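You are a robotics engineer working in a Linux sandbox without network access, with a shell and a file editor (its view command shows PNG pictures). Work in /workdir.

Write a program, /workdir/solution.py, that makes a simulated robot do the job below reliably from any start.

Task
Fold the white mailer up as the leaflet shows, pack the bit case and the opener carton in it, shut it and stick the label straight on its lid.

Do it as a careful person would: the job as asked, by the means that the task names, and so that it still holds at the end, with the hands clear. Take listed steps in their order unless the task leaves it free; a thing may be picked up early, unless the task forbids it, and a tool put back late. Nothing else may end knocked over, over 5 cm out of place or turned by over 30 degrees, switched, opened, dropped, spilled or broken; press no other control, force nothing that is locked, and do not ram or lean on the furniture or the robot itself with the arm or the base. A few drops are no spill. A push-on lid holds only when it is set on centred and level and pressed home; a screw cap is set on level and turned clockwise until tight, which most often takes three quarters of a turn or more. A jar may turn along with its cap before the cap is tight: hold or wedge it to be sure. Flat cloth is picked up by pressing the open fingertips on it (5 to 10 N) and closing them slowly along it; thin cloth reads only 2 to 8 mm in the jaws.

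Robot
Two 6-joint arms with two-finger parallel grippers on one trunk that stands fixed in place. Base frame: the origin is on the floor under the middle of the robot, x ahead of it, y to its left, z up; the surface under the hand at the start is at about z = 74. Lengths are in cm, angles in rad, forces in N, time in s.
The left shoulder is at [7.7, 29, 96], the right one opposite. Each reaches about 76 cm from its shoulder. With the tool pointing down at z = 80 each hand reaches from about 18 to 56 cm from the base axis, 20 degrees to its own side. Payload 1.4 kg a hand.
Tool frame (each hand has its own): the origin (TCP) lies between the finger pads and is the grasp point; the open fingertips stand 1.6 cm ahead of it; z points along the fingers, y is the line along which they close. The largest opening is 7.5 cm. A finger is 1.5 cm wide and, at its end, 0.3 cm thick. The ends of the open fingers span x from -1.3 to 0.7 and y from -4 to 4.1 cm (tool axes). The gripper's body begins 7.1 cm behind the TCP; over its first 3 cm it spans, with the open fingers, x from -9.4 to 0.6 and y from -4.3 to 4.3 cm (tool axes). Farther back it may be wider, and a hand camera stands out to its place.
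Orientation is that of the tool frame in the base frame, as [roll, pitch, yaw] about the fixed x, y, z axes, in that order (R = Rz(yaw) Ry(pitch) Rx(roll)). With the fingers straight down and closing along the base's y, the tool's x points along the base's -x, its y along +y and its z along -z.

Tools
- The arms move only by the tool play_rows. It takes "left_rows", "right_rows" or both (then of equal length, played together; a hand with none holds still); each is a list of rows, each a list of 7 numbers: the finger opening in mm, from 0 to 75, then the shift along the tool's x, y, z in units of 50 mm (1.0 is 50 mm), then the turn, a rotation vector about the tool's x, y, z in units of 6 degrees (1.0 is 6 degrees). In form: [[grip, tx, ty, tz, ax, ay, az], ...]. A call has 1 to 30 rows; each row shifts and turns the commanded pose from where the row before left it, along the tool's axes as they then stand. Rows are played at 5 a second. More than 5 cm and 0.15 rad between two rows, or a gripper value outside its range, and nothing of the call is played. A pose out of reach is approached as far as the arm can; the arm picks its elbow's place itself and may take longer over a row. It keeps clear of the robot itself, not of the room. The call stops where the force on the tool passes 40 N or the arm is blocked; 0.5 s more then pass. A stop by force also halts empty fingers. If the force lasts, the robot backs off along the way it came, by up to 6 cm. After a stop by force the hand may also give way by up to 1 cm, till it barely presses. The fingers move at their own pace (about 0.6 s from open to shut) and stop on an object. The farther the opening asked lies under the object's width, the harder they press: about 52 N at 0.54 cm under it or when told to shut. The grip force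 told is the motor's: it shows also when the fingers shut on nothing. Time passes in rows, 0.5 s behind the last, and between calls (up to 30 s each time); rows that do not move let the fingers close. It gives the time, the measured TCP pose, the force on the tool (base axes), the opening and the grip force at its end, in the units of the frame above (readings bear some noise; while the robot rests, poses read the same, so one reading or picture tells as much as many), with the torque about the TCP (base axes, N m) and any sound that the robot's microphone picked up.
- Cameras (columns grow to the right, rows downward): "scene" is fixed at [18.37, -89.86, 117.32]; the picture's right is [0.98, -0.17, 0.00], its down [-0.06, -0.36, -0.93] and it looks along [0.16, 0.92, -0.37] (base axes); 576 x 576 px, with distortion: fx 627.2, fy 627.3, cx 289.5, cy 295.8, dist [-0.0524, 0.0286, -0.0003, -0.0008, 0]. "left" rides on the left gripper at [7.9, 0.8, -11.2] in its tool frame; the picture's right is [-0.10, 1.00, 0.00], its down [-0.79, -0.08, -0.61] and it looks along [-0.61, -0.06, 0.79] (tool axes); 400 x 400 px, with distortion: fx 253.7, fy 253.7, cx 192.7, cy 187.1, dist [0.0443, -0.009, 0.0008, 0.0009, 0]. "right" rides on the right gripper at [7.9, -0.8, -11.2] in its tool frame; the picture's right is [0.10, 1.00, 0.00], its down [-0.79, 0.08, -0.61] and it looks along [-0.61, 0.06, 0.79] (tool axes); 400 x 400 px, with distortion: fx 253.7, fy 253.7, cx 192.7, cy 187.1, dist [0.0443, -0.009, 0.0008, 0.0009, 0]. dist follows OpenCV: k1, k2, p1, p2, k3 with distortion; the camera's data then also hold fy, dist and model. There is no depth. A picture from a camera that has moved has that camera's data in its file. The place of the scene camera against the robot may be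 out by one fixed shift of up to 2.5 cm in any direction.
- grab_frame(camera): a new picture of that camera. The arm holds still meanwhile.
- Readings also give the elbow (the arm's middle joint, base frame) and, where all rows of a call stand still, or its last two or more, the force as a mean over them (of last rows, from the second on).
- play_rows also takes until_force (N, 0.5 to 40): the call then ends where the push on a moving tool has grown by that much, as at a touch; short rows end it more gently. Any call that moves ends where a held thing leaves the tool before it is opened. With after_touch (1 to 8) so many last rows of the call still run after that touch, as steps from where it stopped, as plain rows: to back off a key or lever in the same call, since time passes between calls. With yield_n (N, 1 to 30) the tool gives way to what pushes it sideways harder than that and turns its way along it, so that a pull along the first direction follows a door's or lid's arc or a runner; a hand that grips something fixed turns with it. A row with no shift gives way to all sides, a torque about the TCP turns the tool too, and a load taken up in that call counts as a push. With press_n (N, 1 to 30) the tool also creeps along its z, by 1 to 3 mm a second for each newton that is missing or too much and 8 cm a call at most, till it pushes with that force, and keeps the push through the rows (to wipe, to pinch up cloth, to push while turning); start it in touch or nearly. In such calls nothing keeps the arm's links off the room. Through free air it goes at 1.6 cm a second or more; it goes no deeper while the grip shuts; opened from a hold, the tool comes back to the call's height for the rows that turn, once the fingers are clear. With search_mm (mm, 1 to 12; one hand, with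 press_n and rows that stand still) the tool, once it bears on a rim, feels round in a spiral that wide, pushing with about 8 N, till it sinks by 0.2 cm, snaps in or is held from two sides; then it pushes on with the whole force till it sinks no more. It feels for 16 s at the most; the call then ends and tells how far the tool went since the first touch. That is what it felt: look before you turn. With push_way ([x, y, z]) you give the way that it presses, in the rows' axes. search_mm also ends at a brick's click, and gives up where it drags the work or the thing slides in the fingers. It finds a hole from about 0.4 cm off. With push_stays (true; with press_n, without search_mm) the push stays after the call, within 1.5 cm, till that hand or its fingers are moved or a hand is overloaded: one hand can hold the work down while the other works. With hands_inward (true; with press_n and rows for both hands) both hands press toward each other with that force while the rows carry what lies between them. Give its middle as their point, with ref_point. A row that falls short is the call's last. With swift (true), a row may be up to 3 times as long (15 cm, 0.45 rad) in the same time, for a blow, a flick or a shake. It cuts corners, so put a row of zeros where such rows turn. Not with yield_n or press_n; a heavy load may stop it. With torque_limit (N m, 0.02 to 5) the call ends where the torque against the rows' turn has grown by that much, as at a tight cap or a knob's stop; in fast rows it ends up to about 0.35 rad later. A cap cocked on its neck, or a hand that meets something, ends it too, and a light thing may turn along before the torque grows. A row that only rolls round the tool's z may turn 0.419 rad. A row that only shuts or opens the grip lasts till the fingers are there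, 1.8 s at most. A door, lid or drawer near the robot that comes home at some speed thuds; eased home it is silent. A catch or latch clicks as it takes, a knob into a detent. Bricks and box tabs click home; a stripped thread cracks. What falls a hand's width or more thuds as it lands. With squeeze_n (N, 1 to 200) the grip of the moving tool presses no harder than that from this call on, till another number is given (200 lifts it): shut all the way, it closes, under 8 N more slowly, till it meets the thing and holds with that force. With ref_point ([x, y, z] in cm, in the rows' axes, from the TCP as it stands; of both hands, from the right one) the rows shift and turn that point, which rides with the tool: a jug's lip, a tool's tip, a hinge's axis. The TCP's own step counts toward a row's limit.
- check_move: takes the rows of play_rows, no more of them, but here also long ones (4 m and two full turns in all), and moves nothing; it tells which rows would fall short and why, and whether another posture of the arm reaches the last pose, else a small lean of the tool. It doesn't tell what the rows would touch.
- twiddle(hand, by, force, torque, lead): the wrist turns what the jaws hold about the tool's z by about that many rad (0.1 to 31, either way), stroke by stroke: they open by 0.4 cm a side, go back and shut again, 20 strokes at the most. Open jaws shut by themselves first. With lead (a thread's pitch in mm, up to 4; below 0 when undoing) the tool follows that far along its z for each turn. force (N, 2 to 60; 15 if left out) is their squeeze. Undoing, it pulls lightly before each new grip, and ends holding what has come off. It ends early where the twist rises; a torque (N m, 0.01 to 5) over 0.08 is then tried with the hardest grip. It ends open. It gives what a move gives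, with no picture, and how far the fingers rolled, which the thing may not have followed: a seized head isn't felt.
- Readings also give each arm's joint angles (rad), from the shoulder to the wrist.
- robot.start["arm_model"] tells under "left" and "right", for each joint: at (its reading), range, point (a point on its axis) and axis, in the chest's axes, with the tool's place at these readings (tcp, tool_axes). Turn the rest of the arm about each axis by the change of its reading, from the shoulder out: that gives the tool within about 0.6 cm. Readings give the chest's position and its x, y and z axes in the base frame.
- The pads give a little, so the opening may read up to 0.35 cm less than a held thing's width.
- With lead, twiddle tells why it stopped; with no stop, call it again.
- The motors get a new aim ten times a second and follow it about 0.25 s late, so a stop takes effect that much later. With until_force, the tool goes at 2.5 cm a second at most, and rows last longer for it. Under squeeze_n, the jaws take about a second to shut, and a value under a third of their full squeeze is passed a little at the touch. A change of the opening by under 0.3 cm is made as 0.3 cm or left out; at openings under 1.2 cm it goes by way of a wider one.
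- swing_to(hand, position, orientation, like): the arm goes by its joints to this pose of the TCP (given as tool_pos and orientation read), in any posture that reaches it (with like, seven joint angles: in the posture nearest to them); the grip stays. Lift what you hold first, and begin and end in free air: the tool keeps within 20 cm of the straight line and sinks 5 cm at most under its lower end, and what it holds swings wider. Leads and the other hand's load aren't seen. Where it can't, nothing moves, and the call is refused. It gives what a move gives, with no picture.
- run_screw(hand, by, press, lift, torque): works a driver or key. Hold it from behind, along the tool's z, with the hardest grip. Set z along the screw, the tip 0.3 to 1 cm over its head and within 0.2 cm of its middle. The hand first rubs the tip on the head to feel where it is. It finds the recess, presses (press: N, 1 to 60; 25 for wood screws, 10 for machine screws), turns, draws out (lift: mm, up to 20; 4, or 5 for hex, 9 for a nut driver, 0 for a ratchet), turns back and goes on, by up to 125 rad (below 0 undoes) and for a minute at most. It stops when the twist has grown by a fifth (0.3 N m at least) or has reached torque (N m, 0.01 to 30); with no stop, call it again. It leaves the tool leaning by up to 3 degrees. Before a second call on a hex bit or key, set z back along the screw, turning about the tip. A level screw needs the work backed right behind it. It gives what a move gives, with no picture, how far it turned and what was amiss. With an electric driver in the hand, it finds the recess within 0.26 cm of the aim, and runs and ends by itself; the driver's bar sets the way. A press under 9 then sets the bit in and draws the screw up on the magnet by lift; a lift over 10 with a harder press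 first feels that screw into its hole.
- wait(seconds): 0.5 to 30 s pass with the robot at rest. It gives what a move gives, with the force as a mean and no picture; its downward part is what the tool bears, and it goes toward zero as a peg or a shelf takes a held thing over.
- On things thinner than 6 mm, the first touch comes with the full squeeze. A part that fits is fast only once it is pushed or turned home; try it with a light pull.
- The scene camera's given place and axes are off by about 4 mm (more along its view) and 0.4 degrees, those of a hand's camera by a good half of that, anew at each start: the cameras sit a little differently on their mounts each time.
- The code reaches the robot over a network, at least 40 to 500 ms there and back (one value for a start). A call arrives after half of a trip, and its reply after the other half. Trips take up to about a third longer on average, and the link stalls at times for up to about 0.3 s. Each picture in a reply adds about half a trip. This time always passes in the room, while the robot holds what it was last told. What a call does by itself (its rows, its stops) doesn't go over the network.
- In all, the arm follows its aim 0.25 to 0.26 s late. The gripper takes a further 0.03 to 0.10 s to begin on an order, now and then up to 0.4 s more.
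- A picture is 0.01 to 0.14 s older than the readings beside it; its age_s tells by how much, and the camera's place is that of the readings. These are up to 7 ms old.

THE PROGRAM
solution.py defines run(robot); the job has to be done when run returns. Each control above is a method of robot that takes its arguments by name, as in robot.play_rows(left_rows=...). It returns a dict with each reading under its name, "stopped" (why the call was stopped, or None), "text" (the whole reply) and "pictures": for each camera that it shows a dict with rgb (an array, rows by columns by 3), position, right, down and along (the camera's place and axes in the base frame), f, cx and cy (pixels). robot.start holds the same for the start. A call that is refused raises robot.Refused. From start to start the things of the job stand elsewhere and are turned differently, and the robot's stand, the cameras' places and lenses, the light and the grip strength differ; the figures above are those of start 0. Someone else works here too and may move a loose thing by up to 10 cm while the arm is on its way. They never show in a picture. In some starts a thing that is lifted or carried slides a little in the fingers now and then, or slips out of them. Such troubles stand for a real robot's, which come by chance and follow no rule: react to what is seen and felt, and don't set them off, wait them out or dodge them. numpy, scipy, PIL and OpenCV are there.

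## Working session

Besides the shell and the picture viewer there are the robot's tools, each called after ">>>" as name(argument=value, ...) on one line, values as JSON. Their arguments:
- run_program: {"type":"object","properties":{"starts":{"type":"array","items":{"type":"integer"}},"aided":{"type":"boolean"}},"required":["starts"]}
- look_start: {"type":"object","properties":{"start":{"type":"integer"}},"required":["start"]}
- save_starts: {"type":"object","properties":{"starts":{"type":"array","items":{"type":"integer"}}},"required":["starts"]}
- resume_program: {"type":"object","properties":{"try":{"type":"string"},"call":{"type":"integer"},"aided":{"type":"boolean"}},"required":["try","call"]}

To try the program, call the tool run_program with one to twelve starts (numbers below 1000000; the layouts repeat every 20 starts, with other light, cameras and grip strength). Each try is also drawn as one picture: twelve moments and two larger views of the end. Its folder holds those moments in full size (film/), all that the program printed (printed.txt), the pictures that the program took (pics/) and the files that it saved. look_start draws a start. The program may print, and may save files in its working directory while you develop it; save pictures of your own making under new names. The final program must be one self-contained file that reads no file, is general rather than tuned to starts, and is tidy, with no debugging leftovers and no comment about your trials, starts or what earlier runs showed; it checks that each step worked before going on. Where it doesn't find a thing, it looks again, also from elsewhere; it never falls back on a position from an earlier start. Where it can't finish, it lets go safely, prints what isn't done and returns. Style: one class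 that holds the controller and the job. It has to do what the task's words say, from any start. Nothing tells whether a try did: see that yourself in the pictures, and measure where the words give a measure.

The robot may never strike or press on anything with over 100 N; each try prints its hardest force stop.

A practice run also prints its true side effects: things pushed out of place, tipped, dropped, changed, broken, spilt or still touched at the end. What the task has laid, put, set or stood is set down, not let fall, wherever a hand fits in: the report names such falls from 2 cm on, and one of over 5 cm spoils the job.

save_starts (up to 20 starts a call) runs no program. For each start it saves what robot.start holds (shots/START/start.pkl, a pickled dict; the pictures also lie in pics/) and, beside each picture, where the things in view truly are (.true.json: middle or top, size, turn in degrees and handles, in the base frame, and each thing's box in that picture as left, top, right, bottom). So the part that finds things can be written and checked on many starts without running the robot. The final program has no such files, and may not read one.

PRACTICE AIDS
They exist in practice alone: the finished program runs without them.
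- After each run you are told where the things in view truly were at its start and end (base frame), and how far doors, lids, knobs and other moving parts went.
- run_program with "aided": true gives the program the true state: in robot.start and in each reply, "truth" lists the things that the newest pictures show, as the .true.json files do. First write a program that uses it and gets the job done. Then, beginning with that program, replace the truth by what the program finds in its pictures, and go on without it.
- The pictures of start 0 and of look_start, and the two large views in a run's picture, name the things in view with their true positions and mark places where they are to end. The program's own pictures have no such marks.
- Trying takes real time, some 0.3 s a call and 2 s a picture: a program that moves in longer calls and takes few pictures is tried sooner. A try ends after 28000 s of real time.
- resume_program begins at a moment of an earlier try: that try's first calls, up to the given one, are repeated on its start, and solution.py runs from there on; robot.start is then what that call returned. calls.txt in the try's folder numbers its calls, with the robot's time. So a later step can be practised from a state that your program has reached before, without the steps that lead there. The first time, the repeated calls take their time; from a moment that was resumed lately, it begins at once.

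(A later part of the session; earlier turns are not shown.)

View /workdir/tmp/v.png

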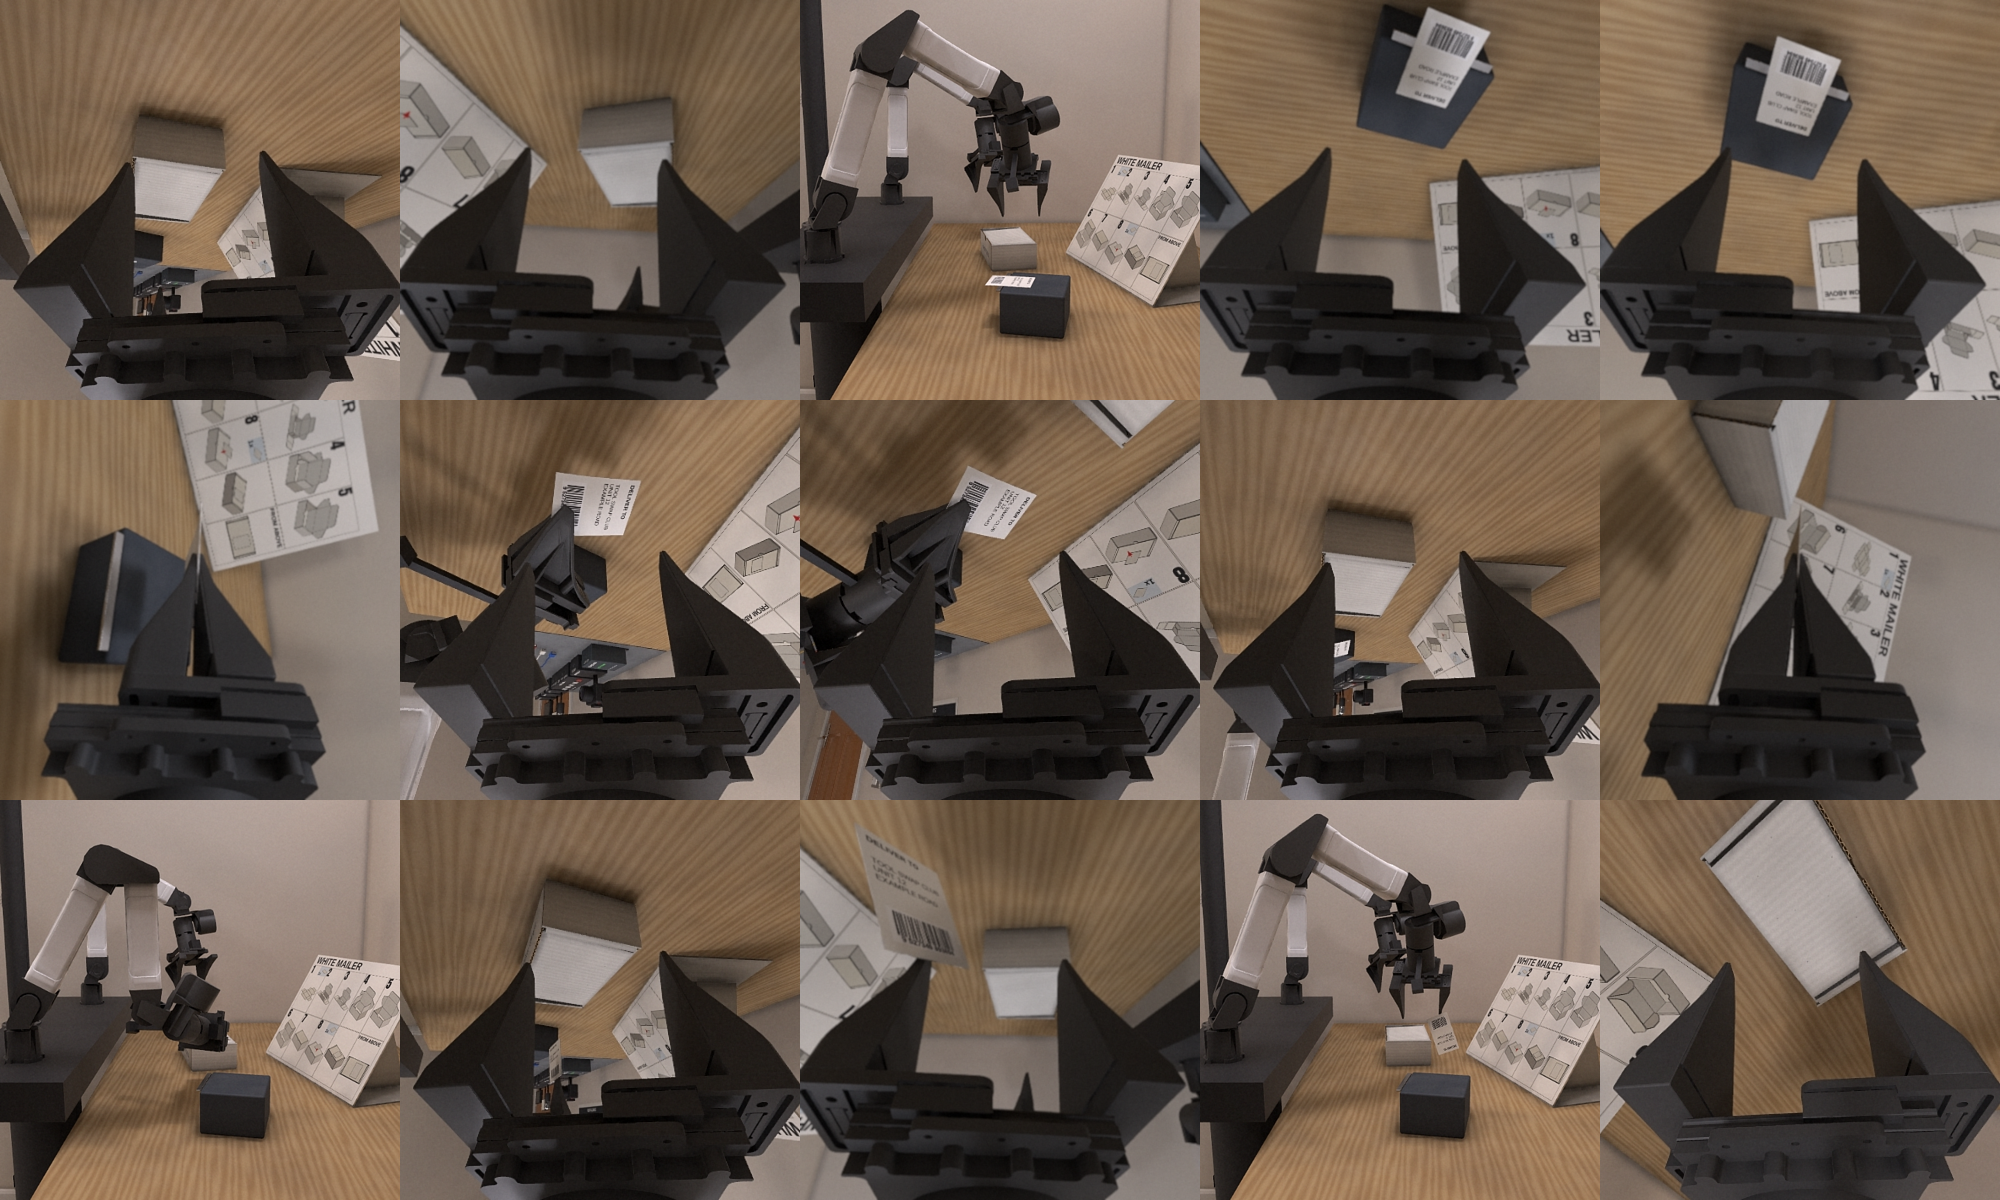

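```bash
cd /workdir && cat dev/dbg.py | head -150; cat tmp/lb2.py | head -60; cat tmp/body.py | head -60
```

```text
"""development harness: logging, checkpoints, truth for look()"""
import sys,os,re,pickle,inspect,builtins,traceback,time,copy
sys.path.insert(0,'/workdir/dev')
import job
from job import *
np.set_printoptions(suppress=True,precision=1,linewidth=220)
NAME={'front':'front wall','back':'back wall','lid':'lid','tuck':'tuck flap'}
for h in HANDS: NAME.update({f'{h} {a}':f'{h} {b}' for a,b in (('front ear','front ear'),('back ear','back ear'),('wing','lid wing'),('outer','outer wall'),('top','wall top'),('inner','inner wall'))})
SHORT={k:k.replace('left ','L').replace('right ','R').replace('front ear','fe').replace('back ear','be') for k in NAME}
KEYS='prepare clear square back front left right tuck case carton wings shut peel label'.split()
PLUMB={'expect','look','dump','carry','find','survey','shoot_past_fingers','move','go','both','fly','press','set_grip','pinch','withdraw','play','g','<lambda>','log_call','clamp','wait','shoot','grip_item','route','<dictcomp>','<listcomp>'}
_log=open('log.txt','w')
def log(*a): builtins.print(*a,file=_log,flush=True)
class Count:
    def __init__(s,r): s._r=r; s.n=0; s.start=r.start; s.Refused=r.Refused; s.truth={}; s.fresh=set(); s.upd(r.start); s.clock=0
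    def upd(s,r):
        s.clock=r.get('clock',0) or getattr(s,'clock',0); s.fresh=set()
        for t in r.get('truth') or []: k=t['name'].replace('white mailer ',''); s.truth[k]=t; s.fresh.add(k)
    def __getattr__(s,k):
        f=getattr(s._r,k)
        def g(**kw):
            s.n+=1; r=f(**kw); s.upd(r); return r
        return g
def true_frame(T):
    m=T['white mailer']; yaw=wrap(m['yaw']+90,180); est=[(yaw,1/0.3)]
    return vec(*m['centre'][:2],yaw)
class Dbg(MailerJob):
    use_truth=True
    def __init__(s,robot):
        super().__init__(Count(robot)); s.anchor=None; s.trace=[]; s.stage=''; s.nlook=0; s.shots=[]; s.last={}
    @property
    def aided(s): return bool(s.robot.truth)
    def true_box(s):
        T=s.robot.truth; f=true_frame(T); ys=[f[2]]; w=[1.]
        for k in ('front wall','back wall','left outer wall','right outer wall'):
            if k in s.robot.fresh:
                a=T[k]['axis']; ys.append(f[2]+wrap(np.degrees(np.arctan2(a[1],a[0]))-f[2],90)); w.append(1.)
        f[2]=np.average(ys,weights=w); return f
    def mine(s,f):
        if s.anchor is None: return f
        t,m=s.anchor; return vec(*to_base(m,to_frame(t,(f[0],f[1],TABLE)))[:2],f[2]+m[2]-t[2])
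    def true_state(s):
        T=s.robot.truth; st={k:T[v]['now'] for k,v in NAME.items() if v in T}; st.update(zip(('x','y','yaw'),s.mine(s.true_box()))); return st
    def where(s):
        for f in inspect.stack(0)[1:]:
            if f.function not in PLUMB and f.function!='where': return f'{f.function}:{f.lineno}'
    def report(s):
        if not s.aided: return ''
        st=s.true_state(); b=frame_of(st); out=[f"{SHORT[k]}{'' if NAME[k] in s.robot.fresh else '?'} {st[k]:.0f}" for k in NAME if k in st and abs(st[k]-s.last.get(k,0))>1.5]
        for k in NAME:
            if k in st and abs(st[k]-s.last.get(k,0))>1.5: s.last[k]=st[k]
        d=np.r_[to_frame(s.box,(b[0],b[1],TABLE))[:2],b[2]-s.box[2]]; tilt=s.robot.truth['white mailer']['tilt']
        for k in ITEMS:
            if k in s.robot.fresh and s.anchor is not None and s.stage in('case','carton','wings','shut'):
                v=s.robot.truth[k]; p=np.r_[to_frame(b,to_base(s.anchor[1],to_frame(s.anchor[0],v['centre']))),wrap(v['yaw']+s.anchor[1][2]-s.anchor[0][2]-b[2]-90,180)]
                if abs(p[1])<6 and np.abs((p-s.last.get(k,99))*(1,1,1,.1)).max()>0.25: out.append(f'{k[0]}{p}'); s.last[k]=p
        if np.abs((d-s.last.get('box',ORIGIN))*(1,1,0.2)).max()>0.15 or tilt: out.append(f'box{d}'+(f't{tilt}' if tilt else '')); s.last['box']=d
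        return '| '+' '.join(out) if out else ''
    def log_call(s,hands,stop=None):
        r=s.reading; t=f"{s.robot.n} [{r['clock']:.0f}] {s.where()}"
        for h in hands:
            p,R=s.tip(h); a=s.aim(h); t+=f" {h[0].upper()}{p} e{p-a[0]} F{(rot_z(-s.box[2])@r[h+'_contact_force']).round().astype(int)} o{r[h+'_opening']}"
        odd=[l[:130] for l in r['text'].split('\n') if not l.startswith(('left_','right_','chest','clock','stops so far','truth')) and 'joints allow' not in l and 'changed by as much' not in l and l.strip()]
        log(re.sub(r'\[ +','[',re.sub(r'  +',' ',t)),s.report(),*(['!!',stop] if stop else []),*odd)
        s.trace.append(dict(n=s.robot.n,stage=s.stage,where=s.where(),box=s.box.copy(),tips={h:s.tip(h,ORIGIN) for h in HANDS},open={h:s.opening(h) for h in HANDS},state=s.true_state() if s.aided else None,
            things={k:s.robot.truth[k] for k in SIZES if k in s.robot.fresh},reading={k:v for k,v in r.items() if k not in('pictures','truth','text')}))
    def play(s,path,**o):
        stop=super().play(path,**o); s.log_call(list(path[0]),stop); return stop
    def wait(s,t): super().wait(t); s.log_call([])
    def shoot(s,c):
        shot=super().shoot(c); s.shots.append(shot); s.fresh_truth=getattr(s,'fresh_truth',set())|s.robot.fresh; return shot
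    def dump(s,tag,**kw):
        slim=[{k:v for k,v in x.items() if k not in('hue','green','light')} for x in s.shots]; s.shots=[]; s.nlook+=1
        pickle.dump(dict(shots=slim,stage=s.stage,where=s.where(),hues=s.wood_hues,errors=s.errors,truth=s.true_state() if s.aided else None,fresh=s.fresh_truth,things={k:s.robot.truth.get(k) for k in SIZES},anchor=s.anchor,
            tips={h:s.tip(h,ORIGIN) for h in HANDS},open={h:s.opening(h) for h in HANDS},**kw),open(f'{tag}_{s.robot.n:03d}.pkl','wb')); s.fresh_truth=set()
    def survey(s,stations):
        s.shots=[]; cal=job.calibrate
        def spy(*a):
            out=cal(*a); log('misfits',[m['camera'][0] for m,*_ in a[0]],out[2]); return out
        job.calibrate=spy
        try: super().survey(stations)
        finally: job.calibrate=cal; s.dump('survey',box=s.box.copy())
        if s.aided: s.anchor=(s.true_box(),s.box.copy()); log('anchor',s.anchor)
        for h in HANDS: log(h,np.degrees(s.errors[h][:6]),s.errors[h][6:]/ERROR_SPREAD[6:])
    def find(s,hand,name,near=None):
        s.shots=[]
        try:
            f=super().find(hand,name,near)
            if s.aided and name in s.robot.truth:
                t=s.robot.truth[name]; g=s.mine(vec(*t['centre'][:2],t['yaw']+90*(name=='label'))); log('found',name,f,'error',(f-g)[:2].round(2).tolist(),round(wrap(f[2]-g[2],180),1),'pictures',len(s.shots))
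            return f
        finally: s.dump('find',name=name)
    def look(s,doubts=None):
        s.shots=[]; prior=dict(s.folds,x=s.box[0],y=s.box[1],yaw=s.box[2]); fe,mo=job.fit_edges,job.match_outline; q=[]
        def spy(*a):
            out=fe(*a); q.append(f'{(np.abs(out[2])<0.7).sum()}/{len(out[2])}'); return out
        def spy2(*a):
            out=mo(*a); q.append(f'w{out[1]:.2f}'); return out
        job.fit_edges,job.match_outline=spy,spy2
        try: super().look(doubts)
        finally:
            job.fit_edges,job.match_outline=fe,mo; s.dump('look',prior=prior,doubts=doubts,result=dict(s.folds,x=s.box[0],y=s.box[1],yaw=s.box[2]))
            t=f"{s.robot.n} LOOK {s.where()} {s.box} "+' '.join(f'{SHORT[k]}{v:.0f}' for k,v in s.folds.items() if k in SHORT and abs(v-prior[k])>2.5)+' '+' '.join(q)+(f' off{s.carton_offset:.1f}' if getattr(s,'carton_offset',0) else '')
            if s.aided:
                st=s.true_state(); t+=f' ERR {s.box-frame_of(st)} '+' '.join(f'{SHORT[k]}{s.folds[k]-st[k]:+.0f}' for k in NAME if k in st and abs(s.folds[k]-st[k])>3.5)
            log(re.sub(r'\[ +','[',re.sub(r'  +',' ',t)))
    def attempt(s,name,*actions):
        def wrapped(a):
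            def f():
                try: a()
                except (RuntimeError,s.robot.Refused) as e:
                    log('!!!! FAIL',name,e,[f'{x.name}:{x.lineno}' for x in traceback.extract_tb(e.__traceback__)[1:] if x.name not in PLUMB]); pickle.dump(s.trace,open('trace.pkl','wb'))
                    s.shots=[]; s.shoot('scene'); s.dump('fail'); raise
            return f
        return super().attempt(name,*map(wrapped,actions))
    def steps(s): return [x for x,k in zip(super().steps(),KEYS) if k in s.todo]
    def complete(s,name,*a):
        s.stage=KEYS[[x[0] for x in MailerJob.steps(s)].index(name)]; s.save(s.stage); return super().complete(name,*a)
    def measure_hold(s,hold):
        s.shots=[]; out=super().measure_hold(hold); n=len(s.shots); s.dump('hold'); t=s.robot.truth.get('label'); p,R=s.tip(RIGHT,ORIGIN); F=R@label_axes(0,hold[2]).T
        log('HOLD',hold,out,'pictures',n,*(['true skew',round(np.degrees(np.arctan2(F[1,0],F[0,0]))+hold[2]-(t['yaw']+90),1),t['centre'],t['tilt'],p] if t else [])); return out
    def stick_label(s):
        try: super().stick_label()
        finally:
            s.dump('done')
            if s.aided: t=s.robot.truth['label']; b=s.true_box(); log('LABEL',to_frame(b,t['centre']),round(wrap(t['yaw']+90-b[2],180),1),t['tilt'])
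    def look_flat(s):
        super().look_flat(); s.shots=[]; log('FLAT',s.box,s.report())
    def save(s,name):
        d={k:v for k,v in s.__dict__.items() if k not in('robot','trace','shots','reading')}
        pickle.dump((d,s.robot.n,s.robot.truth),open(f'ck_{name}.pkl','wb')); pickle.dump(s.trace,open('trace.pkl','wb')); log('==',name,'call',s.robot.n)
    def load(s,run,name):
        d,s.robot.n,s.robot.truth=pickle.load(open(f'/workdir/runs/{run}/ck_{name}.pkl','rb')); s.robot.upd(s.robot.start); s.__dict__.update(d); s.fresh_truth=set()
def run_stages(robot,resume=None,upto='label',cls=Dbg,begin=None,**attrs):
    j=cls(robot); first=0
    if resume: j.load(*resume); first=KEYS.index(begin or resume[1])
    j.__dict__.update(attrs); j.todo=KEYS[first:KEYS.index(upto)+1]
    try: j.run(); j.save('end')
    except Exception as e:
        log(traceback.format_exc()[-900:]); print('CRASH',j.stage,repr(e)); pickle.dump(j.trace,open('trace.pkl','wb'))

class Watch(Dbg):
    """keeps the truth fresh with scene pictures in the named methods"""
    watch=('swing_lid',)
    def play(s,path,**o):
        stop=MailerJob.play(s,path,**o)
        if s.where().split(':')[0] in s.watch: r=s.reading; s.robot.grab_frame(camera='scene'); s.reading=r
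        s.log_call(list(path[0]),stop); return stop
import sys,pickle,glob; sys.path.insert(0,'/workdir/dev')
from job import *
from lay import truth
np.set_printoptions(suppress=True,precision=2,linewidth=200)
class Rb: pass
import os
print(sorted(map(int,os.listdir('/workdir/shots'))))
for n in sorted(map(int,os.listdir('/workdir/shots'))):
    st=pickle.load(open(f'/workdir/shots/{n}/start.pkl','rb')); Rb.start=st; j=MailerJob(Rb); l=truth(n)['label']; lab=vec(*l['centre'][:2],l['yaw']+90); o=[]
    for c in ('scene','right'):
        s=j.develop(c,st['pictures'][c]); P=to_base(lab,[(x,y,7.5) for x in (6,7.5,9) for y in (-4,0,4)]); px=project(s,P)
        h,li=sample(s['hue'],px),sample(s['light'],px); ok=np.isfinite(h)
        if ok.sum()>3 and c=='scene': o.append(f'{c} feeder h{np.median(h[ok]):.2f} l{np.median(li[ok]):.2f} g{np.median(sample(s["green"],px)[ok]):.2f}')
        if c=='right': o.append(f'finger h{np.median(s["hue"][230:300,40:100]):.2f} l{np.median(s["light"][230:300,40:100]):.2f} body h{np.median(s["hue"][330:380,100:300]):.2f} l{np.median(s["light"][330:380,100:300]):.2f}')
        if c=='scene':
            px=project(s,to_base(lab,[(x,y,7.5) for x in (-1,0,1,2) for y in (-2,0,2)])); o.append(f'label h{np.nanmedian(sample(s["hue"],px)):.2f} l{np.nanmedian(sample(s["light"],px)):.2f}')
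    print(n,*o)
import sys; sys.path.insert(0,'/workdir/dev')
import pickle,glob,re,numpy as np
from job import *
np.set_printoptions(suppress=True,precision=1,linewidth=220)
for d in sorted(glob.glob('/workdir/runs/12[0134]_start*')):
    try: tr=pickle.load(open(d+'/trace.pkl','rb'))
    except Exception: continue
    log=open(d+'/log.txt').read().split('\n')
    body={int(l.split()[0]) for l in log if "robot's body" in l and l[0].isdigit()}
    first=True
    for t in tr:
        r=t['reading']; w=t['where']
        sc=w.startswith('raise_front_wall') and first
        if sc or (t['n'] in body and not (t['n']-1 in body)):
            if sc: first=False
            h='right'
            tcp=vec(*r[h+'_tool_pos']); ax=Rotation.from_euler('xyz',r[h+'_orientation']).as_matrix()
            pts=tcp+np.array([(7.9,0,-11.2),(-4.4,0,-16.6),(-4.4,0,-21)])@ax.T
            q=inverse(h,tcp,ax)[0]; P=forward(h,q)[2]
            print(d[-11:],t['n'],w[:16],'BODY' if t['n'] in body else '    ',t['box'],'gap %.1f'%trunk_gap(tcp,ax),pts[0],pts[1],pts[2],P[3],np.degrees(q).round())
```

```bash
cd /workdir && cat src/1_geometry.py
```

```text
"""Fold a roll-end mailer, pack it, shut it and label it, with two arms.

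Lengths are in cm and angles in degrees; joint angles and rotation vectors are in rad.
A frame is (x, y, yaw) on the table top. The box frame lies under the middle of the mailer's floor,
with X towards the lid and Y to the left.
A way is a fingertip pose: (position, tool axes) or (position, tool axes, force to exert).
"""
import contextlib
import itertools

import cv2
import numpy as np
from scipy.ndimage import map_coordinates
from scipy.optimize import least_squares
from scipy.spatial.transform import Rotation

LEFT, RIGHT = HANDS = ('left', 'right')
SIDE = {LEFT: 1, RIGHT: -1}
OTHER = {LEFT: RIGHT, RIGHT: LEFT}
TABLE = 74.0
ORIGIN = np.zeros(3)
EX, EY, EZ = np.eye(3)


# ---------------------------------------------------------------- rotations and frames

def vec(*values):
    return np.array(values, float)


def sin(angle):
    return np.sin(np.radians(angle))


def cos(angle):
    return np.cos(np.radians(angle))


def rotation(vector):
    return cv2.Rodrigues(np.array(vector, float))[0]


def rotation_vector(matrix):
    return Rotation.from_matrix(matrix).as_rotvec()


def rot_x(angle):
    return rotation(EX * np.radians(angle))


def rot_y(angle):
    return rotation(EY * np.radians(angle))


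def rot_z(angle):
    return rotation(EZ * np.radians(angle))


def wrap(angle, period=360):
    return (angle + period / 2) % period - period / 2


def to_base(frame, points):
    return np.asarray(points, float) @ rot_z(frame[2]).T + (frame[0], frame[1], TABLE)


def to_frame(frame, points):
    return (np.asarray(points, float) - (frame[0], frame[1], TABLE)) @ rot_z(frame[2])


def way_to_base(frame, way):
    turn = rot_z(frame[2])
    return to_base(frame, way[0]), turn @ way[1], turn @ (way[2] if len(way) > 2 else ORIGIN)


def blend(a, b, part):
    """The pose, with its force if it has one, that lies the given part of the way from a to b."""
    axes = a[1] @ rotation(part * rotation_vector(a[1].T @ b[1]))
    return (a[0] + part * (b[0] - a[0]), axes, *(f + part * (g - f) for f, g in zip(a[2:], b[2:])))


def gap(a, b):
    """Distance and turn (rad) between two poses."""
    return np.linalg.norm(b[0] - a[0]), np.linalg.norm(rotation_vector(a[1].T @ b[1]))


# ---------------------------------------------------------------- the arms

DOWN = np.diag([-1.0, 1.0, -1.0])
TIP = vec(0, 0, 1.6)
WRIST_TO_TCP = vec(4.405, 0, 16.63)
JOINT_RANGE = np.array([[-2.583, 3.019], [-1.536, 2.059], [0.035, 3.054],
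                        [-1.536, 1.536], [0.035, 3.107], [-2.059, 2.059]])
JOINT_STIFFNESS = vec(200, 300, 250, 30, 15, 15)    # N m / rad
LINK_MASS = vec(1.4, 1.0, 0.45, 0.4, 0.6)           # kg
JOINT_SAG = vec(0, 0.0007, 0.0006, 0.009, 0.014, 0.002)     # rad / N m, unseen by the motors
# The shift by which an arm makes up for the zero errors of its three wrist joints: fixed part, then per rad.
WRIST_TRIM = np.array([[0.5, 23, -4.6, -0.6], [-0.4, 0.6, -13.2, 4], [0.1, -3.4, 1.1, 0.6]])
# Spread of an arm's errors: joint zeros, camera shift and turn, sag per N m, base shift and turn.
ERROR_SPREAD = np.r_[np.radians([0.5, 0.5, 0.5, 3.5, 2, 2.5]), [0.2] * 3, [0.003] * 3,
                     [0.0005] * 3, [0.004] * 3, [0.35] * 3, [0.006] * 3]


def shoulder(hand):
    return vec(6, 30 * SIDE[hand], 96)


def forward(hand, q):
    """TCP, tool axes, and a point and the direction of each joint's axis."""
    side = SIDE[hand]
    swing = rotation(-side * q[0] * EZ)
    upper = swing @ rotation(q[1] * EY)
    lower = swing @ rotation((q[1] + q[2] - np.pi / 2) * EY)
    link = swing @ rotation((q[1] + q[2] + q[3] - np.pi) * EY)
    wrist = link @ rotation(side * (q[4] - np.pi / 2) * EX)
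    axes = wrist @ rotation(side * q[5] * EZ) @ DOWN
    points = np.cumsum([shoulder(hand), 2 * swing[:, 0], 26.4 * upper[:, 2], lower @ (24.5, 0, 6),
                        -7.4 * link[:, 2], ORIGIN], axis=0)
    directions = np.array([-side * EZ, *[swing[:, 1]] * 3, side * link[:, 0], side * wrist[:, 2]])
    return points[5] + axes @ WRIST_TO_TCP, axes, points, directions


def inverse(hand, tcp, axes):
    """Joint angles for a pose, and how far they stay from the nearest limit (negative: out of reach)."""
    side = SIDE[hand]
    wrist = tcp - axes @ WRIST_TO_TCP - shoulder(hand)
    swing = np.arctan2(wrist[1], wrist[0])
    m = rotation(-swing * EZ) @ axes @ DOWN
    pitch = np.arctan2(m[0, 2], m[2, 2])
    out = np.hypot(wrist[0], wrist[1]) - 2 + 7.4 * np.sin(pitch)
    up = wrist[2] + 7.4 * np.cos(pitch)
    upper, lower = 26.4, np.hypot(24.5, 6)
    stretch = (out ** 2 + up ** 2 - upper ** 2 - lower ** 2) / (2 * upper * lower)
    bend = np.arccos(np.clip(stretch, -1, 1))
    lift = np.arctan2(out, up) - np.arctan2(lower * np.sin(bend), upper + lower * np.cos(bend))
    elbow = bend - np.arctan2(24.5, 6) + np.pi / 2
    q = vec(-side * swing, lift, elbow, pitch - lift - elbow + np.pi,
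            np.pi / 2 - side * np.arcsin(np.clip(m[1, 2], -1, 1)), side * np.arctan2(m[1, 0], m[1, 1]))
    slack = min((q - JOINT_RANGE[:, 0]).min(), (JOINT_RANGE[:, 1] - q).min(), bend - 0.25 - max(stretch - 1, 0))
    return q, slack


def trunk_gap(tcp, axes):
    """How far the hand's camera and wrist stay from the robot's own foot."""
    points = tcp + np.array([(7.9, 0, -11.2), (-4.4, 0, -16.6), (-4.4, 0, -21)]) @ axes.T
    return np.maximum(points[:, 0] - 16, points[:, 2] - 86.5).min() - 3


def gravity_torques(hand, q):
    _, axes, points, directions = forward(hand, q)
    centres = np.vstack([(points[1:4] + points[2:5]) / 2, points[4] + [axes @ (0, 0, 2), axes @ (0.5, 0, 9)]])
    levers = np.cross(centres[None] - points[:, None], -0.0981 * EZ)
    carried = np.arange(1, 6)[None] >= np.arange(6)[:, None]
    return (np.einsum('jlk,jk->jl', levers, directions) * carried) @ LINK_MASS


def true_pose(hand, q, torques, errors):
    """Where the TCP really is at these joint readings."""
    tcp, axes, points, _ = forward(hand, q + errors[:6] + (JOINT_SAG + errors[12:18]) * torques)
    trim = WRIST_TRIM @ np.r_[1, errors[3:6]] * (1, SIDE[hand], 1)
    stretch = (points[3] - points[1]) / 51.7
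    tcp = tcp - stretch * 0.027 * trim[0] ** 2 / max(1 - stretch @ stretch, 0.05)    # the trim fails at full reach
    pivot, lean = vec(35, 0, TABLE), rotation(errors[21:24] + (0.0065 * SIDE[hand], -0.017, 0))
    return lean @ (tcp - pivot) + pivot + trim + errors[18:21], lean @ axes


# ---------------------------------------------------------------- the mailer

CARD = 0.26
FLOOR_X, WALL, LID = 5.4, 6.32, 10.43
LID_TOP = WALL + CARD / 2
SIZES = {'bit case': vec(10, 4.8, 1.9), 'opener carton': vec(12.8, 4.2, 1.8), 'label': vec(8, 5.8, 0)}
LEVELS = {'bit case': CARD, 'opener carton': CARD + SIZES['bit case'][2]}    # the carton lies on the case
PACKING_PLACE = vec(0.3, -0.25, 0)
LABEL_HEIGHT = 7.5
LABEL_PLACE = vec(0, -1.75, LID_TOP)


def mailer_panels():
    """For each panel of the flat blank: its parent, a point and the direction of its crease, its outline."""
    def whole(half):
        return np.array(half + [(x, -y) for x, y in half[::-1]])

    panels = {
        'floor': (None, None, None, whole([(-5.4, 9.33), (5.4, 9.33)])),
        'front': ('floor', vec(-5.4, 0, 0), EY, whole([(-11.6, 9), (-5.4, 9)])),
        'back': ('floor', vec(5.4, 0, 0), -EY, whole([(5.4, 9), (11.72, 9)])),
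        'lid': ('back', vec(11.72, 0, 0), -EY, whole([(11.72, 8.15), (22.15, 8.15)])),
        'tuck': ('lid', vec(22.15, 0, 0), -EY,
                 whole([(22.15, 7.75), (25.6, 7.75), (26.7, 7.45), (27.55, 6.6), (27.85, 5.5)]))}
    flaps = {
        'front ear': ('front', [(-11.45, 9), (-11.35, 11.3), (-9.95, 13.75), (-6.1, 13.75), (-5.75, 13.4),
                                (-5.75, 9)]),
        'back ear': ('back', [(5.75, 9), (5.75, 13.4), (6.1, 13.75), (9.95, 13.75), (11.4, 11.4), (11.55, 9)]),
        'wing': ('lid', [(12.05, 8.15), (12.05, 9), (12.35, 9.9), (13.1, 11), (14.4, 12.2), (16.5, 13.5),
                         (19.6, 13.5), (21.55, 8.15)]),
        'outer': ('floor', [(-5.55, 9.33), (-5.55, 15.65), (5.55, 15.65), (5.55, 9.33)]),
        'top': ('{} outer', [(-5.2, 15.65), (-5.2, 16.32), (5.2, 16.32), (5.2, 15.65)]),
        'inner': ('{} top', [(-5.2, 16.32), (-4.85, 22.25), (4.85, 22.25), (5.2, 16.32)])}
    for hand, side in SIDE.items():
        for name, (parent, outline) in flaps.items():
            panels[f'{hand} {name}'] = (parent.format(hand), vec(0, side * outline[0][1], 0), side * EX,
                                        np.array(outline)[::side] * (1, side))
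    return panels


PANELS = mailer_panels()


def panel_poses(folds):
    """For each panel, the turn and shift that take it from the flat blank to the given folds."""
    poses = {'floor': (np.eye(3), ORIGIN)}
    for name, (parent, point, direction, _) in PANELS.items():
        if parent:
            turn, shift = poses[parent]
            fold, crease = rotation(direction * np.radians(folds.get(name, 0))), point + EZ * CARD / 2
            poses[name] = turn @ fold, turn @ (crease - fold @ crease) + shift
    return poses


# ---------------------------------------------------------------- ways round the mailer

def tool(yaw=0, pitch=0, roll=0):
    """Fingers down, then rolled towards +y, pitched towards +x and turned about the vertical."""
    return rot_z(yaw) @ rot_y(-pitch) @ rot_x(roll) @ DOWN


def sided(hand, point, yaw=0, pitch=0, roll=0):
    """A way that is given for the left hand, mirrored if it is for the right."""
    side = SIDE[hand]
    return vec(*point) * (1, side, 1), tool(side * yaw, pitch, side * roll)


def shifted(way, x=0, y=0, z=0):
    return (way[0] + vec(x, y, z), *way[1:])


def pushing(way, force):
    return way[0], way[1], -force * EZ


def by_finger(way, finger, grip):
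    """The way that puts the inner face of one finger (+1 or -1 along the tool's y) at this way's point."""
    return (way[0] - way[1][:, 1] * finger * grip / 20, *way[1:])


def slope(angle):
    """Direction that rises from +X by this angle; slope(angle + 90) is a panel's inside."""
    return vec(cos(angle), 0, sin(angle))


def lid_crease(back):
    return vec(FLOOR_X, 0, CARD / 2) + WALL * slope(back)


def wing_reach(wing):
    """The y to which a fingertip on the table fits under the left wing, when that stands at this angle."""
    return 8.15 + max(0.55 / np.tan(np.radians(max(wing, 14))), 1)


def lid_lift(angle, grip=75, wing=None):
    """The left hand's lower finger under the lid, or its wing if given; the lid rises in line with the back wall."""
    radius, y, pitch, tilt = (np.interp(angle, [0, 15, 30, 45, 60, 75], values) for values in (
        [11.6, 11.5, 11.5, 11.8, 12.3, 12.5], [7, 7, 7, 6.8, 6.6, 6.5],
        [112, 105, 92, 78, 60, 45], [-22, -18, -14, -10, -4, 0]))
    if wing is not None:
        radius, y, tilt = 11.6, wing_reach(wing), -22
    point = vec(FLOOR_X, y, CARD / 2) + radius * slope(angle)
    return by_finger((point, rot_y(90 - angle) @ tool(-90, pitch) @ rot_x(tilt)), 1, grip)


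def lid_pinch(back, lid, force=0):
    """The left hand's pinch on the lid; both angles are taken from the table."""
    return pushing((lid_crease(back) + 6.2 * slope(lid) + 6.5 * EY, rot_y(90 - lid) @ tool(-90, 45)), force)


def back_push(angle, force=0, off=0.5):
    """The right fingertips on the outside of the back wall."""
    point = vec(FLOOR_X, -2.5, CARD / 2) + 5.2 * slope(angle) - off * slope(angle + 90)
    return point, tool(90, 22, 12) if off < 2 else tool(80, 30, 10), force * vec(-0.25, 0, -0.97)


def front_push(angle, force=0, radius=5.0):
    """The right fingertips on the outside of the front wall."""
    point = vec(-FLOOR_X, -5.5, CARD / 2) + radius * slope(180 - angle) + 0.5 * slope(270 - angle)
    axes = tool(90, np.interp(angle, [25, 110], [25, 32]), np.interp(angle, [25, 80, 150], [-36, -20, -10]))
    return point, axes, force * vec(0.28, 0, -0.96)


def front_pinch(angle, force=0, radius=3.2, pitch=35, y=-4.5):
    """The right hand's pinch on the front wall."""
    point = vec(-FLOOR_X, y, CARD / 2) + radius * slope(180 - angle)
    return pushing((point, rot_y(angle - 90) @ tool(90, pitch)), force)


def side_pinch(hand, z=3.0, force=0, y=9.0, roll=0):
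    """A pinch from above on the hand's own double side wall."""
    return pushing((vec(-1, SIDE[hand] * y, z), rot_x(SIDE[hand] * roll) @ tool(0, 33)), force)


def ear_point(hand, wall, angle, upright):
    """A point just outside the end of an ear of the 'front' or 'back' wall."""
    ear = f'{hand} {wall} ear'
    turn, shift = panel_poses({wall: upright, ear: angle})[ear]
    return turn @ (7.4 if wall == 'back' else -7.4, SIDE[hand] * 12.6, -0.6) + shift


def flap_push(hand, y, z, roll, pitch=0, grip=0):
    """The finger farther from the box under or against the long side flap."""
    side = SIDE[hand]
    return by_finger((vec(-1, side * y, z), rot_x(side * roll) @ tool(0, pitch)), side, grip)


def palm_press(hand, z, force=0):
    """The fingers slant down on both sides of the side wall, so that the palm between them meets its top."""
    return pushing((vec(3, SIDE[hand] * 9, z), tool(0, 44)), force)


def astride(hand, inner, outer):
    """The way and the grip that put the fingertips at these (y, z) on both sides of a side wall."""
    span, middle = np.subtract(outer, inner), np.add(inner, outer) / 2
    roll = np.degrees(np.arctan2(span[1], span[0]))
    return side_pinch(hand, middle[1], y=middle[0], roll=roll), 10 * np.hypot(*span)


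def tuck_pinch(back, lid, tuck, radius=2.2, y=-3.5):
    """The right hand's pinch on the tuck flap."""
    point = lid_crease(back) + LID * slope(lid) + radius * slope(lid + tuck) + y * EY
    return point, rot_y(90 - lid - tuck) @ tool(90, 46)


def wing_pinch(hand, back, lid, wing, depth=1.8, aside=0, along=5.3):
    """A pinch on the hand's own lid wing."""
    side = SIDE[hand]
    point = lid_crease(back) + along * slope(lid) + depth * sin(wing) * slope(lid + 90)
    point[1] = side * (8.15 + aside + depth * cos(wing))
    return point, rot_y(-lid) @ rot_x(side * (wing - 90)) @ tool(0, -3)


def wing_clamp(hand, back, lid, y, over, grip=None):
    """The way and the grip with one finger behind the lid and one on its wing, `over` above the lid."""
    side, skew = SIDE[hand], np.interp(lid, [80, 115], [12, 0])
    if grip is None:
        grip = 10 * ((8.15 - y) * sin(skew) + (over + 0.2) * cos(skew))
    finger = lid_crease(back) + 4.8 * slope(lid) + over * slope(lid + 90) + side * y * EY
    across = cos(skew) * slope(lid + 90) - side * sin(skew) * EY
    return (finger - grip / 20 * across, rot_y(90 - lid) @ rot_z(side * skew) @ tool(-90 * side, 73)), grip


def lid_push(back, lid, force=0, off=0.6):
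    """The left fingertips on the outside of the lid."""
    point = lid_crease(back) + 8 * slope(lid) - off * slope(lid + 90) + 1.2 * EY
    return pushing((point, tool(-90, 45)), force)


def tuck_push(back, lid, tuck, radius=3.8):
    """The right fingertips on the outside of the tuck flap."""
    angle = lid + tuck
    off = np.interp(angle, [180, 250], [0.6, 0.45])
    point = lid_crease(back) + LID * slope(lid) + radius * slope(angle) - off * slope(angle + 90) - 1.2 * EY
    return point, rot_y(-np.interp(angle, [190, 240], [0, 15])) @ tool(90, 45)


def lid_touch(hand, x, y=0, z=0, force=0):
    """The fingertips on the shut lid, this far from the middle of the label's place."""
    return pushing((LABEL_PLACE + (x, y, z + 0.4), tool(-90 * SIDE[hand], 46)), force)


def label_axes(droop, skew):
    """Fingers along +X, closing up and down, then turned by skew and pointed down by droop."""
    return rot_y(droop) @ rot_z(skew) @ np.array([EY, EZ, EX]).T


def label_way(droop, hold, height):
    """The way, this high over the lid, that puts the label's far end in its place; hold is the grip's frame on it."""
    end = SIZES['label'][0] / 2
    x = end - np.sqrt((end - hold[0]) ** 2 - min(height, (end - hold[0]) * sin(droop)) ** 2)
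    return LABEL_PLACE + (x, hold[1], height), label_axes(droop, hold[2])
```

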